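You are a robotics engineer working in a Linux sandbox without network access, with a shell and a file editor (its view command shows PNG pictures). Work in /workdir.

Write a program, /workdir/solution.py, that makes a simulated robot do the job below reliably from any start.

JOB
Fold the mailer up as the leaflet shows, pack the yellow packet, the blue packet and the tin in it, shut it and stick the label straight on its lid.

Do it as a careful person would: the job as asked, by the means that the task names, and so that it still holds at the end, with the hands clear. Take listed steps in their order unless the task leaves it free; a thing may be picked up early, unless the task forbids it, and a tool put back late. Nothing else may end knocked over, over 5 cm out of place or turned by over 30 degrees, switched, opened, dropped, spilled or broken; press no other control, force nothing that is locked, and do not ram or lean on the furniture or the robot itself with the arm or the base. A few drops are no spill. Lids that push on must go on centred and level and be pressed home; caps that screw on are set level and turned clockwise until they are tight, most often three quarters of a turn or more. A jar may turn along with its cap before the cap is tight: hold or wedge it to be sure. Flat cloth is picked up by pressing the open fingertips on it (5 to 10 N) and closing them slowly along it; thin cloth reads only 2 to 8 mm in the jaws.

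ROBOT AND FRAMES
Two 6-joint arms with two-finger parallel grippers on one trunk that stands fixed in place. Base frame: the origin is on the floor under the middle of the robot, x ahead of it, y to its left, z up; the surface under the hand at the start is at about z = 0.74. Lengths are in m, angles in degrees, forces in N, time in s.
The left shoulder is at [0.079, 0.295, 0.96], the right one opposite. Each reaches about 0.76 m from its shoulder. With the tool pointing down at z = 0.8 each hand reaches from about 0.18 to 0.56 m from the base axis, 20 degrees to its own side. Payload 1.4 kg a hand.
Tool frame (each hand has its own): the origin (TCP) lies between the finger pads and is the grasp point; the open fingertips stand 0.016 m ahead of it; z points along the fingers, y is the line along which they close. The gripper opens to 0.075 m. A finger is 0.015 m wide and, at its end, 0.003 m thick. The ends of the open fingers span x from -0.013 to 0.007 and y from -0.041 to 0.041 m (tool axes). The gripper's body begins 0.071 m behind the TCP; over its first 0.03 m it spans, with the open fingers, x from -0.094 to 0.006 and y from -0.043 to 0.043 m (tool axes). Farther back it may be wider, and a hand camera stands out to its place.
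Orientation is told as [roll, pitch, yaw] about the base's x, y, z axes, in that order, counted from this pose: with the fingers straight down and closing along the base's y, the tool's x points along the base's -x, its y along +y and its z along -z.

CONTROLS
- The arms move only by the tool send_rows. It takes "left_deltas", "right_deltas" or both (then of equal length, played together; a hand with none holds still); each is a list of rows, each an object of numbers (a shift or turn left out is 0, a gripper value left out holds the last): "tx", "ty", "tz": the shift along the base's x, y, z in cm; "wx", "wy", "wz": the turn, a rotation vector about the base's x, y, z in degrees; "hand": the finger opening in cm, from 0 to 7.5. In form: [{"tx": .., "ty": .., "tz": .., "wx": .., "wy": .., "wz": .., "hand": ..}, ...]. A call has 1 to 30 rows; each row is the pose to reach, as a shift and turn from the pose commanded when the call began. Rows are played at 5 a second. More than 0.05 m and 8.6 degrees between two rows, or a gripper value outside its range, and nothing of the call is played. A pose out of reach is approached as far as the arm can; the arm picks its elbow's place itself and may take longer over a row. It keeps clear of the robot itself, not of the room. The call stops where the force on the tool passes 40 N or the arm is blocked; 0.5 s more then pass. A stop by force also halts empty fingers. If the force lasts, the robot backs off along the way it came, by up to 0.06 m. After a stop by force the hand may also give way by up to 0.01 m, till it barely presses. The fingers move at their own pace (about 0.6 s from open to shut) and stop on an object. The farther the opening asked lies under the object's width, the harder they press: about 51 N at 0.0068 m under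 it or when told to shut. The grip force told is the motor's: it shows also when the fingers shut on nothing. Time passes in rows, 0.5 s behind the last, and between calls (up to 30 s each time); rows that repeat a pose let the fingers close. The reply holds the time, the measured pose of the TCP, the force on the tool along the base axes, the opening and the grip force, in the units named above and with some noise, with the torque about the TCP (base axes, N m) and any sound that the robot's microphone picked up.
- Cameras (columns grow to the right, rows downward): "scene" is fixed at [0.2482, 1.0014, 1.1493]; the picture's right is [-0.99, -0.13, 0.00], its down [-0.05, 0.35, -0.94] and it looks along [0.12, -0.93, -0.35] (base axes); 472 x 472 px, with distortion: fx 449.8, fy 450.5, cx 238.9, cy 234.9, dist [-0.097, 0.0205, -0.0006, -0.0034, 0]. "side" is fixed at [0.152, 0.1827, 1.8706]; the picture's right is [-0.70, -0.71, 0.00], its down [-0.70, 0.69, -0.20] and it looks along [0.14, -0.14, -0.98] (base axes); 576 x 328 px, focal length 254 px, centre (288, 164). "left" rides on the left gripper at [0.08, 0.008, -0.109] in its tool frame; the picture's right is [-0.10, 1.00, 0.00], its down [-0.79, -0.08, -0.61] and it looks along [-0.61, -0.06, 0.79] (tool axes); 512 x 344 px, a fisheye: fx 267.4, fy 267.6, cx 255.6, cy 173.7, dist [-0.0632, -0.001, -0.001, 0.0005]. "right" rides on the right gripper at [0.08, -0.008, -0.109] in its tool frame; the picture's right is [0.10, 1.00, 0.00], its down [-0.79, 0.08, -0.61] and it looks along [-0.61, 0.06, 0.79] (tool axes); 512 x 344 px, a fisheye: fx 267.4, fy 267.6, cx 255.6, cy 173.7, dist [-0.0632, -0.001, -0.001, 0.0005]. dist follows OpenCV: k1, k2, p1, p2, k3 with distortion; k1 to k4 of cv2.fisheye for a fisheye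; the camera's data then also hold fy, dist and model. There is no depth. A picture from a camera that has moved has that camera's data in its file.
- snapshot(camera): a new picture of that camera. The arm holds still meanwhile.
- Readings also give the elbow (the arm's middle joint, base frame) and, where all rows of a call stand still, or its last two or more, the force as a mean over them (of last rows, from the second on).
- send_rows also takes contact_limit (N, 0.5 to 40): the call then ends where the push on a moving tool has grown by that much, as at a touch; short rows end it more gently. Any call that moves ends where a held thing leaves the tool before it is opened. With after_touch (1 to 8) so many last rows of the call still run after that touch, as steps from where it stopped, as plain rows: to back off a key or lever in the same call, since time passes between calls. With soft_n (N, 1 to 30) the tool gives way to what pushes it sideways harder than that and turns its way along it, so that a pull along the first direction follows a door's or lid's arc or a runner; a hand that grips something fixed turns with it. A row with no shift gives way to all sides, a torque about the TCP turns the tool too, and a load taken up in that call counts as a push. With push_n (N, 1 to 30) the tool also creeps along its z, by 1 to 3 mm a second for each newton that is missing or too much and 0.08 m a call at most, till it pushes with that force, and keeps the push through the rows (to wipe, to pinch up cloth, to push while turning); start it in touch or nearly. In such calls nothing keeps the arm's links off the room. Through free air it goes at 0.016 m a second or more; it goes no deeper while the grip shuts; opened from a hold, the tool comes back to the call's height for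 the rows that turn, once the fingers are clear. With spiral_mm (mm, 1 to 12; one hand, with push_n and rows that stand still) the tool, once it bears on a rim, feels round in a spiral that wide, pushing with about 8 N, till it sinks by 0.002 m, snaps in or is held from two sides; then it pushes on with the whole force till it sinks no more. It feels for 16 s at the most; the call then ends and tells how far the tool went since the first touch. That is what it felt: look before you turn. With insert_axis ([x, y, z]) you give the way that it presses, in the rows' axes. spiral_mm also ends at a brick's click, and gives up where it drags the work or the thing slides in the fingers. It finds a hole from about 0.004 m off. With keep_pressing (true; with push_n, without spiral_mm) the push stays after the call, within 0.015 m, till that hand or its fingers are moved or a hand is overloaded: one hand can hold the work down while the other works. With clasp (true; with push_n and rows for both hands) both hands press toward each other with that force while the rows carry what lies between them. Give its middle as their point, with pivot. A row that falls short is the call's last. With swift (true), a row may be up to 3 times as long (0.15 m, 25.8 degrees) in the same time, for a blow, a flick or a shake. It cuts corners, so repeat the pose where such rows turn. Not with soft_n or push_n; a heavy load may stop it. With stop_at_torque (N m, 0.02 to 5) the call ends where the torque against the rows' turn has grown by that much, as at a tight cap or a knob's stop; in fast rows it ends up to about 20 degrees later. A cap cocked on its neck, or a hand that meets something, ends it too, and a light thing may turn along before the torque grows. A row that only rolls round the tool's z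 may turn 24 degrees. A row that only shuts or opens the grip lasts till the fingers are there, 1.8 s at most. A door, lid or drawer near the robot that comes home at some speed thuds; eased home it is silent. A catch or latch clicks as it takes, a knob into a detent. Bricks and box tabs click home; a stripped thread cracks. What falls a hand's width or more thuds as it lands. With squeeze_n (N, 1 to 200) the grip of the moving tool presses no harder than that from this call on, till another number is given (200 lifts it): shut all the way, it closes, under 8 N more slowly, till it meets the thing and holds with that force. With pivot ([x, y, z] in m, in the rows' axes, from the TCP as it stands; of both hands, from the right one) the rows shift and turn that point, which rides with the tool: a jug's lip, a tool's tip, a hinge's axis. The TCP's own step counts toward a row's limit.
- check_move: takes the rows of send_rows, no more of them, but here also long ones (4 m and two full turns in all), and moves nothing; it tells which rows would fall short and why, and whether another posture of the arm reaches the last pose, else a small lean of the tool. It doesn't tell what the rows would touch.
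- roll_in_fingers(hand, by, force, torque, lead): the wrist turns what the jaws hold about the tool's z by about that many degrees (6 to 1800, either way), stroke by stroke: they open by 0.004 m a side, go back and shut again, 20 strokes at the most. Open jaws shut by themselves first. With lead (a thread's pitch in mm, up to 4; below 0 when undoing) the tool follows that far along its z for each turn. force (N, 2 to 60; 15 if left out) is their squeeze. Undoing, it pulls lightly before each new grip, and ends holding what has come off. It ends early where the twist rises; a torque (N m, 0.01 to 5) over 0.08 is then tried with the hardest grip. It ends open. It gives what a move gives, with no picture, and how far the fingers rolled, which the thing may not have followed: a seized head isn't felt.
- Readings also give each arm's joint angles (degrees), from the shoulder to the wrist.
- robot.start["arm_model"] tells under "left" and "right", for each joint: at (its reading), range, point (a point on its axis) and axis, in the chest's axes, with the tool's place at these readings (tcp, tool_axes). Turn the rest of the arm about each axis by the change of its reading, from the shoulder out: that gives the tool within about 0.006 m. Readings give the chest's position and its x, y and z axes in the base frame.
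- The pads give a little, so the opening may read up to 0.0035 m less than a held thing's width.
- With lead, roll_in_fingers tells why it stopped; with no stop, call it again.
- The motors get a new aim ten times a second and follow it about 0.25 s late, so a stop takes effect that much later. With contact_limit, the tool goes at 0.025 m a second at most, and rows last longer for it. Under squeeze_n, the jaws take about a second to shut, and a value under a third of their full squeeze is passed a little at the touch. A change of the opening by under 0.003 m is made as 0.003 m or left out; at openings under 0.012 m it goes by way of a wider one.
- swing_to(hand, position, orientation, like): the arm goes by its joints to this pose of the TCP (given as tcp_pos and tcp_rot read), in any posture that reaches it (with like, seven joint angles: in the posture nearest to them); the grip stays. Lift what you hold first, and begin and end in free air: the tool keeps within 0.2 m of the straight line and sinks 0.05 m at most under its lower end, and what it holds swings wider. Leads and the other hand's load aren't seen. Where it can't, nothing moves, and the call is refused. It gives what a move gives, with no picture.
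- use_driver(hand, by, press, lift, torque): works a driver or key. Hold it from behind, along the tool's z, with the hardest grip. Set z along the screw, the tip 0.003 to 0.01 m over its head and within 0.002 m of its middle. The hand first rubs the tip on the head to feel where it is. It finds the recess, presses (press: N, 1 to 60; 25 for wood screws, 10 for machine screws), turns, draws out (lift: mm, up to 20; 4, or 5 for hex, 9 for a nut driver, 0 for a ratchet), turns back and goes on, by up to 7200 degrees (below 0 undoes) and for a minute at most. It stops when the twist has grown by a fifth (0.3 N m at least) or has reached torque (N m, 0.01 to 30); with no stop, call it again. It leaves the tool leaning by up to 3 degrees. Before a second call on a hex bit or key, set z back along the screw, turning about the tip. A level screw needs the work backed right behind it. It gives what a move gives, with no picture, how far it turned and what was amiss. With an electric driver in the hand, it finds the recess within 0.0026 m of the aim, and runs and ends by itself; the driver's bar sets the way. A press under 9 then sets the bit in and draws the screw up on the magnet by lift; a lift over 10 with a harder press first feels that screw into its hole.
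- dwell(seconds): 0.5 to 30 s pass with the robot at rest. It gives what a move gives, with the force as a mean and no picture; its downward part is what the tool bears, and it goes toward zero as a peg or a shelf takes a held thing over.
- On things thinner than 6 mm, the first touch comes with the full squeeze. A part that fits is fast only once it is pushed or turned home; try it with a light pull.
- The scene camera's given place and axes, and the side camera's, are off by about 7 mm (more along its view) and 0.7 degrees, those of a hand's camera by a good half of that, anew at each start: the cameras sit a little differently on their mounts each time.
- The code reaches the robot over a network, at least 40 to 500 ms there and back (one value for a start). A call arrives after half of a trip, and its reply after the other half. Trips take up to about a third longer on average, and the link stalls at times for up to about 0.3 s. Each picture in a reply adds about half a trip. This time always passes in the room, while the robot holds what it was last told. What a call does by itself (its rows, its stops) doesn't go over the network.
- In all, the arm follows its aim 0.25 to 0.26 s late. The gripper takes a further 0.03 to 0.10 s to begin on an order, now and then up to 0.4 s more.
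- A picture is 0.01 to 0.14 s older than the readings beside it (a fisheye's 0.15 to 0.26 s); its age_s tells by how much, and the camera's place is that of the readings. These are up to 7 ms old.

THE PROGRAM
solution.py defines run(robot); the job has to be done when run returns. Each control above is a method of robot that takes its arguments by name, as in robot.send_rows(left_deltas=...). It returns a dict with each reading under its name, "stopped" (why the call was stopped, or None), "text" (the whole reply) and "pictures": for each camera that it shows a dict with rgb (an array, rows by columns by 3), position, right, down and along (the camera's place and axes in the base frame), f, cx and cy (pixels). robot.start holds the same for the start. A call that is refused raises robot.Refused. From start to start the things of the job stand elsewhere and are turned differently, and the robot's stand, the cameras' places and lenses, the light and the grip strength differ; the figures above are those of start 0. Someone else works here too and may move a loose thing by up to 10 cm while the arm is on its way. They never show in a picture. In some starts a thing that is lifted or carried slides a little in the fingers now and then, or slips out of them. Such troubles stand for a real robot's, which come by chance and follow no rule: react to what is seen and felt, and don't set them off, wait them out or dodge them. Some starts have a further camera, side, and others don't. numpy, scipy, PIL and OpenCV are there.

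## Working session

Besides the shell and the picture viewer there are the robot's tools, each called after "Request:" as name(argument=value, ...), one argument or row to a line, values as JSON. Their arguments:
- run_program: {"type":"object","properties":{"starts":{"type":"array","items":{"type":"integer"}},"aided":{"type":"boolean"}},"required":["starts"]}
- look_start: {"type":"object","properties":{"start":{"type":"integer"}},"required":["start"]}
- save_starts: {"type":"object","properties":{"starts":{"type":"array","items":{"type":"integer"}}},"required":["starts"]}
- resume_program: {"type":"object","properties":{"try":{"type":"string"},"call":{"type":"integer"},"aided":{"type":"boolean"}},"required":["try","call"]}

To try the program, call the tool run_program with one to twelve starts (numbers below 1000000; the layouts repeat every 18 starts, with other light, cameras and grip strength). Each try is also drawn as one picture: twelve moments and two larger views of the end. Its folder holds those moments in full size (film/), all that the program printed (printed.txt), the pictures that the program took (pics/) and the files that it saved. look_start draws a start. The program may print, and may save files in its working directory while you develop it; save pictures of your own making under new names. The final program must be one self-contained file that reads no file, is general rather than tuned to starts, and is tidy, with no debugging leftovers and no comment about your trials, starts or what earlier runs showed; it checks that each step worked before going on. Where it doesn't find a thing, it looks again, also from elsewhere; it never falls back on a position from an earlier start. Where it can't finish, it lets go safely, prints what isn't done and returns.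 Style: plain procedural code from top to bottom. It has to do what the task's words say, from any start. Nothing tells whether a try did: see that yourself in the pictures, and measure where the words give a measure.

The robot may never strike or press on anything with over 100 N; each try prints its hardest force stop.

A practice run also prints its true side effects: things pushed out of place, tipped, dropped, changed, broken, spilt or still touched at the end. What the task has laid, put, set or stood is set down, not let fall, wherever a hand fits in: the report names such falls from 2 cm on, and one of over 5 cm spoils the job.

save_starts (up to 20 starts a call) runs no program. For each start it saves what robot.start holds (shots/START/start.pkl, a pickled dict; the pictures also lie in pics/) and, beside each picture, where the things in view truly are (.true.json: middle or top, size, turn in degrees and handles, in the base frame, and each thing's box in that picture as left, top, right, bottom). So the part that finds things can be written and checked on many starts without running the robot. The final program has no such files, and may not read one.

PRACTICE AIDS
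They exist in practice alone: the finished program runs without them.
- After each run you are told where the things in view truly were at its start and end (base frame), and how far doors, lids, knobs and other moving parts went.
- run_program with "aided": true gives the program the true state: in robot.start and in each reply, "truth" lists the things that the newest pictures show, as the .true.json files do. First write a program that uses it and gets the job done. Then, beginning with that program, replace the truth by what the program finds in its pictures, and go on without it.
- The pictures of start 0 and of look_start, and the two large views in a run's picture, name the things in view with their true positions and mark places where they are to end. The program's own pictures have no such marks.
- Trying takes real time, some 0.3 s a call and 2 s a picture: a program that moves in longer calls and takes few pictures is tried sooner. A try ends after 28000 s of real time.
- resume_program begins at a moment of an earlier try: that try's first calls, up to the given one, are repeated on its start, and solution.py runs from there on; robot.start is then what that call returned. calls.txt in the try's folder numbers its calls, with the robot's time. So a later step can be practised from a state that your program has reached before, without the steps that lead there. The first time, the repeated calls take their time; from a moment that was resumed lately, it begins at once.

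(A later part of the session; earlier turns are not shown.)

```bash
cd /workdir; wc -l src/*.py; ls tools tmp runs | head -150
```

```text
  388 src/a_base.py
  208 src/b_blank.py
   43 src/c_model.py
  179 src/c_see.py
  305 src/c_table.py
  342 src/d_fold.py
   96 src/dbg.py
  183 src/e_lid.py
  102 src/f_label.py
 1846 total
runs:
002_start0
003_start3
004_start0
004_start8
005_start8
006_start15
007_start15
008_start15
009_start15
010_start15
011_start15
012_start15
013_start15
014_start15
015_start15
016_start15
017_start3
018_start3
019_start15
020_start15
021_start15
022_start15
023_start15
024_start15
025_start5
026_start5
027_start5
028_start5
029_start5
030_start5
031_start5
032_start5
033_start5
034_start5
035_start5
036_start5
037_start5
038_start5
039_start5
040_start5
041_start5
042_start5
043_start5
044_start5
045_start5
046_start5
047_start5
048_start5
049_start5
050_start5
051_start5
052_start5
053_start5
054_start5
055_start5
056_start5
057_start5
058_start5
059_start5
060_start5
061_start0
061_start11
061_start2
061_start9
062_start100
062_start101
062_start102
062_start103
062_start104
062_start105
062_start106
062_start107
062_start108
062_start109
062_start110
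062_start117
063_start111
063_start112
063_start113
063_start114
063_start115
063_start116
063_start118
063_start119
063_start120
063_start121

tmp:
a.png
an.py
an2.py
avg.npy
b.png
c.png
cal0.pkl
cal8.pkl
d1.py
d10.py
d11.py
d12.py
d13.py
d14.py
d2.py
d3.py
d4.py
d5.py
d6.py
d7.py
d8.py
d9.py
e-1.png
e1.png
e2.png
g1.py
g2.py
l.txt
l1.py
left.png
o1.txt
o2.txt
ov.py
p1.py
q1.py
q2.py
right.png
s1.txt
s2.txt
slot.py
t.py
t1.py
t2.py
t3.py
v.png
v1.py
v2.png
v2.py
v3.py
v4.py

tools:
build.py
design.py
dry.py
fit0.py
fit1.py
geo.py
layouts.py
lg
scan.py
```

```bash
cd /workdir; cat src/a_base.py
```

```text
"""Fold a roll-end mailer, pack it, shut it and label it with two arms."""
import re
from itertools import product

import cv2
import numpy as np
from scipy.ndimage import map_coordinates
from scipy.optimize import least_squares
from scipy.spatial.transform import Rotation

HANDS = ("left", "right")
SIDE = {"left": -1, "right": 1}
OTHER = {"left": "right", "right": "left"}
TABLE = 0.74
UP = np.array([0.0, 0.0, 1.0])
OPEN = 75
S = {}  # everything that the program knows about the robot and the scene


class Failed(Exception):
    """A step could not be done."""


# ---------------------------------------------------------------- geometry

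def sind(a):
    return np.sin(np.radians(a))


def cosd(a):
    return np.cos(np.radians(a))


def wrap(a):
    return (a + 180) % 360 - 180


def unit(v):
    v = np.asarray(v, float)
    return v / np.linalg.norm(v)


def cross(a, b):
    return np.array([a[1] * b[2] - a[2] * b[1], a[2] * b[0] - a[0] * b[2], a[0] * b[1] - a[1] * b[0]])


def rot(v):
    return cv2.Rodrigues(np.asarray(v, float))[0]


def rotvec(R):
    return Rotation.from_matrix(R).as_rotvec()


def turn(axis, degrees):
    return rot(np.asarray(axis, float) * np.radians(degrees))


def pose(R=np.eye(3), p=(0, 0, 0)):
    T = np.eye(4)
    T[:3, :3], T[:3, 3] = R, p
    return T


def inv(T):
    return pose(T[:3, :3].T, -T[:3, :3].T @ T[:3, 3])


def apply(T, P):
    return np.asarray(P, float) @ T[:3, :3].T + T[:3, 3]


def nudge(x):
    return pose(rot(x[:3]), x[3:6])


def shifted(T, d):
    return pose(T[:3, :3], T[:3, 3] + d)


def on_table(x, y, yaw):
    return pose(turn(UP, yaw), (x, y, TABLE))


def flat(T):
    return np.array([T[0, 3], T[1, 3], np.degrees(np.arctan2(T[1, 0], T[0, 0]))])


def axes(z, x):
    """The rotation whose third axis is z and whose first lies nearest to x."""
    z = unit(z)
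    x = unit(np.asarray(x, float) - z * (np.asarray(x, float) @ z))
    return np.stack([x, cross(z, x), z], 1)


def lean(heading, tilt, roll=0):
    """A tool that points down, tilted toward the heading; unrolled, its camera is on the underside."""
    return turn(UP, heading) @ turn((0, 1, 0), -tilt) @ np.diag([-1.0, 1, -1]) @ turn(UP, roll)


def tool(point, R, tip=(0, 0, 16)):
    """The pose with rotation R that has a point of the tool at the given point (both in mm)."""
    return pose(R, (np.asarray(point, float) - R @ tip) / 1000)


def between(A, B, s):
    return pose(rot(rotvec(B[:3, :3] @ A[:3, :3].T) * s) @ A[:3, :3], A[:3, 3] + (B[:3, 3] - A[:3, 3]) * s)


def gap(A, B):
    """Distance (m) and angle (degrees) between two poses."""
    c = (np.trace(B[:3, :3] @ A[:3, :3].T) - 1) / 2
    return np.linalg.norm(B[:3, 3] - A[:3, 3]), np.degrees(np.arccos(np.clip(c, -1, 1)))


# ---------------------------------------------------------------- arm kinematics

LIMITS = np.radians([[-148, 173], [-88, 118], [2, 175], [-88, 88], [2, 178], [-118, 118]])
UPPER, FORE, WRIST, BEND = 0.264, 0.2522, 0.074, np.radians(-13.76)
TCP = np.array([0.044, 0, 0.1663])


def shoulder(hand):
    return np.array([0.06, -0.3 * SIDE[hand], 0.96])


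def chain(hand, q):
    """Shoulder, elbow, wrist and hand joint, the axis of the last but one joint, and the tool's pose."""
    sg = SIDE[hand]
    out = np.array([np.cos(q[0]), sg * np.sin(q[0]), 0])
    lean = np.array([q[1], q[1] + q[2] + BEND, q[1] + q[2] + q[3], q[1] + q[2] + q[3] - np.pi / 2])
    d = np.outer(np.sin(lean), out) + np.outer(np.cos(lean), UP)
    points = shoulder(hand) + np.cumsum([0.02 * out, UPPER * d[0], FORE * d[1], WRIST * d[2]], 0)
    R = rot(-sg * d[3] * (q[4] - np.pi / 2)) @ np.stack([-d[3], cross(UP, out), d[2]], 1) @ rot(UP * sg * q[5])
    return points, d[3], pose(R, points[3] + R @ TCP)


def fk(hand, q):
    return chain(hand, q)[2]


def jacobian(hand, q, point):
    """Rows: how each joint moves a point that rides with the tool (first three) and turns the tool."""
    points, swing, T = chain(hand, q)
    sg = SIDE[hand]
    level = np.array([-sg * np.sin(q[0]), np.cos(q[0]), 0])
    spins = np.array([sg * UP, level, level, level, -sg * swing, sg * T[:3, 2]])
    return np.c_[np.cross(spins, point - np.vstack([shoulder(hand), points, points[3]])), spins]


def ik(hand, T):
    """Joint angles for a tool pose, and the degrees left to the nearest limit."""
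    sg, R = SIDE[hand], T[:3, :3]
    w = T[:3, 3] - R @ TCP - shoulder(hand)
    heading = np.arctan2(w[1], w[0])
    out = np.array([np.cos(heading), np.sin(heading), 0])
    left = cross(UP, out)
    lean = np.arctan2(R[:, 2] @ out, R[2, 2]) % (2 * np.pi)
    u = np.sin(lean) * out + np.cos(lean) * UP
    a = np.sin(lean) * UP - np.cos(lean) * out
    swing = np.arctan2(R[:, 2] @ left, R[:, 2] @ u)
    roll = np.arctan2(R[:, 0] @ (np.cos(swing) * left - np.sin(swing) * u), -R[:, 0] @ a)
    w = w - WRIST * u - 0.02 * out
    c = (w @ w - UPPER ** 2 - FORE ** 2) / (2 * UPPER * FORE)
    knee = np.arccos(np.clip(c, -1, 1))
    first = np.arctan2(w @ out, w[2]) - np.arctan2(FORE * np.sin(knee), UPPER + FORE * np.cos(knee))
    q = np.array([sg * heading, first, knee - BEND, lean - first - knee + BEND, np.pi / 2 - sg * swing, sg * roll])
    stretch = knee - 0.3 if c < 1 else 0.7 - c
    return q, np.degrees(min((q - LIMITS[:, 0]).min(), (LIMITS[:, 1] - q).min(), stretch))


BALLS = np.array([(-12, 0, -22, 22), (-20, 0, -72, 44), (-66, 0, -72, 44), (-44, 0, -140, 36), (30, 0, -117, 18), (82, 0, -116, 28)]) / 1000


def balls(hand, T):
    """Centres and radii of balls that cover the hand and its arm."""
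    (base, elbow, wrist, joint), swing, _ = chain(hand, ik(hand, T)[0])
    arm = np.vstack([np.linspace(elbow, wrist, 5), joint, joint + 0.06 * swing])
    return np.vstack([apply(T, BALLS[:, :3]), arm]), np.r_[BALLS[:, 3], [0.04] * len(arm)]


def from_block(points, middle, half):
    return np.linalg.norm(np.maximum(abs(points - middle) - half, 0), axis=1)


def can_reach(hand, T, margin=8):
    """Whether the pose is within the joints' range and clear of the robot's stand, the table and the label feeder."""
    if spare(hand, T) < margin:
        return False
    centres, radii = balls(hand, T)
    stand = from_block(centres, (0, 0, 0.865), (0.145, 0.45, 0.03)) - 0.025
    feeder = from_block(apply(inv(S["feeder"]), centres), (0, 0.038, -0.04), (0.06, 0.059, 0.04)) - 0.002
    return min((stand - radii).min(), (feeder - radii).min(), (centres[:, 2] - TABLE - radii)[1:].min() - 0.008) > 0


def apart(left, right):
    (a, r), (b, s) = balls("left", left), balls("right", right)
    return (np.linalg.norm(a[:, None] - b, axis=2) - r[:, None] - s).min()


def radial(hand, point):
    """Distance and heading of a point from the hand's shoulder."""
    x, y = np.asarray(point)[:2] - shoulder(hand)[:2]
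    return np.hypot(x, y), np.degrees(np.arctan2(y, x))


# ---------------------------------------------------------------- moving

STIFFNESS = np.array([80.0, 80, 80, 10, 10, 10])  # N m per radian
LAG = np.radians([0.2, 0.33, 0.25, 0.25, 0.28, 0.18])  # by which friction keeps each joint behind its aim


def read_pose(hand):
    reply = S["reply"]
    R = Rotation.from_euler("xyz", reply[hand + "_tcp_rot"], degrees=True).as_matrix()
    return pose(R @ np.diag([-1.0, 1, -1]), reply[hand + "_tcp_pos"])


def true_pose(hand, T=None):
    """The tool's pose with the calibrated joint offsets taken into account."""
    return fk(hand, ik(hand, read_pose(hand) if T is None else T)[0] + S["offset"][hand])


def spare(hand, T):
    q, margin = ik(hand, T)
    q = q - S["offset"][hand]
    return min(margin + 3, np.degrees(min((q - LIMITS[:, 0]).min(), (LIMITS[:, 1] - q).min())))


def force(hand):
    return np.array(S["reply"].get(hand + "_mean force", S["reply"][hand + "_ft_force"]))


def width(hand):
    return S["reply"][hand + "_grip_width"] * 1000


def start_up(robot):
    S.clear()
    S.update(robot=robot, reply=robot.start, white={}, clicks=0, angles={}, goods={}, feeder=np.eye(4))
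    S["offset"] = {h: np.zeros(6) for h in HANDS}
    S["mount"] = {h: np.zeros(6) for h in HANDS}
    S["slack"] = {h: np.zeros(6) for h in HANDS}
    S["push"] = {h: np.zeros(3) for h in HANDS}
    S["tip"] = {h: np.array([0, 0, 0.016]) for h in HANDS}
    S["grip"] = {h: OPEN for h in HANDS}
    S["sent"] = {h: read_pose(h) for h in HANDS}
    S["aim"] = dict(S["sent"])
    for name, picture in robot.start["pictures"].items():
        S["white"][name] = white_point(picture["rgb"])


def send(commands, options):
    """Play commanded poses and finger openings as rows. False if the robot stopped or fell short."""
    calls = {}
    for hand, poses in commands.items():
        base, rows = S["sent"][hand], []
        for T, opening in poses:
            values = [*((T[:3, 3] - base[:3, 3]) * 100), *np.degrees(rotvec(T[:3, :3] @ base[:3, :3].T)), opening / 10]
            rows.append(dict(zip(("tx", "ty", "tz", "wx", "wy", "wz", "hand"), map(float, values))))
        calls[hand + "_deltas"] = rows
    reply = S["reply"] = S["robot"].send_rows(**calls, **options)
    S["clicks"] += len(re.findall("click", "".join(re.findall("heard:.*", reply["text"]))))
    done = True
    for hand in HANDS:
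        if hand in commands:
            S["sent"][hand] = commands[hand][-1][0]
        if reply["stopped"] or any(key.startswith(hand + " hand out of reach") for key in reply):
            print("#DBG stop", hand, reply["stopped"], [v for k, v in reply.items() if "out of reach" in k])
            S["sent"][hand], S["aim"][hand], S["push"][hand], done = read_pose(hand), true_pose(hand), np.zeros(3), False
    return done


def command(hand, T, push):
    """The pose to ask for so that the tool comes to T and presses there with the force `push`."""
    q = ik(hand, T)[0]
    bend = jacobian(hand, q, apply(T, S["tip"][hand]))[:, :3] @ push / STIFFNESS
    return fk(hand, q - S["offset"][hand] + LAG * S["slack"][hand] + bend)


def move(paths, grips=None, step=0.035, twist=7.0, rest=2, **options):
    """Lead the hands side by side through their waypoints: a true tool pose, or (pose, force to press with[, opening])."""
    S["grip"].update(grips or {})
    resting = {hand: [(S["aim"][hand], S["push"][hand])] for hand in HANDS}
    rows = {hand: [(S["aim"][hand], S["push"][hand], S["grip"][hand])] for hand in paths}
    for i in range(max(map(len, paths.values()))):
        legs, count = {}, 1
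        for hand, path in paths.items():
            end = path[min(i, len(path) - 1)]
            end = end if isinstance(end, tuple) else (end, np.zeros(3))
            A, f, v, B, g, w = legs[hand] = (*rows[hand][-1], *end, rows[hand][-1][2])[:6]
            d, a = gap(A, B)
            far, round_ = gap(command(hand, A, f), command(hand, B, g))
            count = max(count, int(np.ceil(max(d / step, a / twist, far / 0.04, round_ / 7.2, np.linalg.norm(g - f) / 3, abs(w - v) / 9) - 1e-3)))
        for hand, (A, f, v, B, g, w) in legs.items():
            rows[hand] += [(between(A, B, s), f + (g - f) * s, v + (w - v) * s) for s in np.arange(1, count + 1) / count]
    commands = {}
    for hand, poses in rows.items():
        before, commands[hand] = ik(hand, poses[0][0])[0], []
        for T, push, opening in poses[1:]:
            q = ik(hand, T)[0]
            if spare(hand, T) < 0:  #DBG
                print("#DBG limit", hand, np.round(np.degrees(q)))
            S["slack"][hand] = np.clip(S["slack"][hand] + (q - before) / (0.5 * LAG), -1, 1)
            commands[hand].append((command(hand, T, push), opening))
            before = q
        commands[hand] += commands[hand][-1:] * rest
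        S["aim"][hand], S["push"][hand], S["grip"][hand] = poses[-1]
    for i in range(0, len(commands[hand]), 30):
        if not send({h: c[i:i + 30] for h, c in commands.items()}, options):
            slip = re.search(r"row (\d+).*left the tool", S["reply"]["stopped"] or "")
            if not slip:
                return False
            left = {h: poses[min(i + int(slip[1]), len(poses) - 1):] for h, poses in rows.items()}
            return move(resting | left, {h: left[h][0][2] for h in left}, step, twist, rest, **options)
    return True


def go(hand, path, grip=None, **options):
    path = path if isinstance(path, list) else [path]
    return move({hand: path}, None if grip is None else {hand: grip}, **options)


def joint_path(hand, A, B):
    """Poses on the way from A to B when all joints turn evenly."""
    a, b = ik(hand, A)[0], ik(hand, B)[0]
    count = int(np.degrees(abs(b - a).max()) / 5) + 1
    return [fk(hand, a + (b - a) * (i + 1) / count) for i in range(count)]


# ---------------------------------------------------------------- cameras

def nominal_mount(hand):
    sg = SIDE[hand]
    return pose(axes((-0.609, 0.0597 * sg, 0.791), (0.0975 * sg, 0.9952, 0)), (0.08, -0.008 * sg, -0.1093))


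def white_point(rgb):
    pixels = rgb[::3, ::3].reshape(-1, 3).astype(float) + 1
    tint = pixels / pixels.mean(1, keepdims=True)
    grey = (np.ptp(tint, axis=1) < 0.25) & (pixels.mean(1) > 70)
    return np.median(tint[grey], 0) if grey.sum() > 100 else np.ones(3)


def view_of(name, picture):
    """A picture with its colours balanced and its camera's best known pose."""
    view = dict(picture, name=name)
    view["pose"] = pose(axes(picture["along"], picture["right"]), picture["position"])
    if name in HANDS:
        view["joints"] = ik(name, view["pose"] @ inv(nominal_mount(name)))[0]
        view["pose"] = camera_pose(name, view["joints"], S["offset"][name], S["mount"][name])
    colour = cv2.GaussianBlur(picture["rgb"].astype(np.float32), (0, 0), 0.7) / S["white"][name].astype(np.float32)
    view["light"] = colour.mean(2)
    view["tint"] = colour / (view["light"][..., None] + 6)
    red, green, blue = view["tint"].transpose(2, 0, 1)
    view["pink"] = red - green - 2.5 * np.maximum(green - blue - 0.08, 0)
    return view


def camera_pose(hand, q, offset, mount):
    return fk(hand, q + offset) @ nominal_mount(hand) @ nudge(mount)


def look(name):
    return view_of(name, S["robot"].snapshot(camera=name)["pictures"][name])


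def project(view, P, T=None):
    """Pixels of base-frame points; T stands in for the camera's pose."""
    T = view["pose"] if T is None else T
    x, y, z = np.moveaxis((np.asarray(P) - T[:3, 3]) @ T[:3, :3], -1, 0)
    if view.get("model") == "fisheye":
        r = np.hypot(x, y) + 1e-12
        t = np.minimum(np.arctan2(r, z), 1.7)
        scale = t * np.polyval([*view["dist"][::-1], 1], t * t) / r
        u, v = x * scale, y * scale
    else:
        u, v = np.clip(x / np.maximum(z, 1e-6), -1.5, 1.5), np.clip(y / np.maximum(z, 1e-6), -1.5, 1.5)
        if "dist" in view:
            k1, k2, p1, p2, k3 = view["dist"]
            r2 = u * u + v * v
            scale = np.polyval([k3, k2, k1, 1], r2)
            u, v = u * scale + 2 * p1 * u * v + p2 * (r2 + 2 * u * u), v * scale + p1 * (r2 + 2 * v * v) + 2 * p2 * u * v
    return np.stack([view["f"] * u + view["cx"], view.get("fy", view["f"]) * v + view["cy"]], -1)


def sample(image, pixels, outside=0.0):
    return map_coordinates(image, [pixels[..., 1], pixels[..., 0]], order=1, cval=outside)
```

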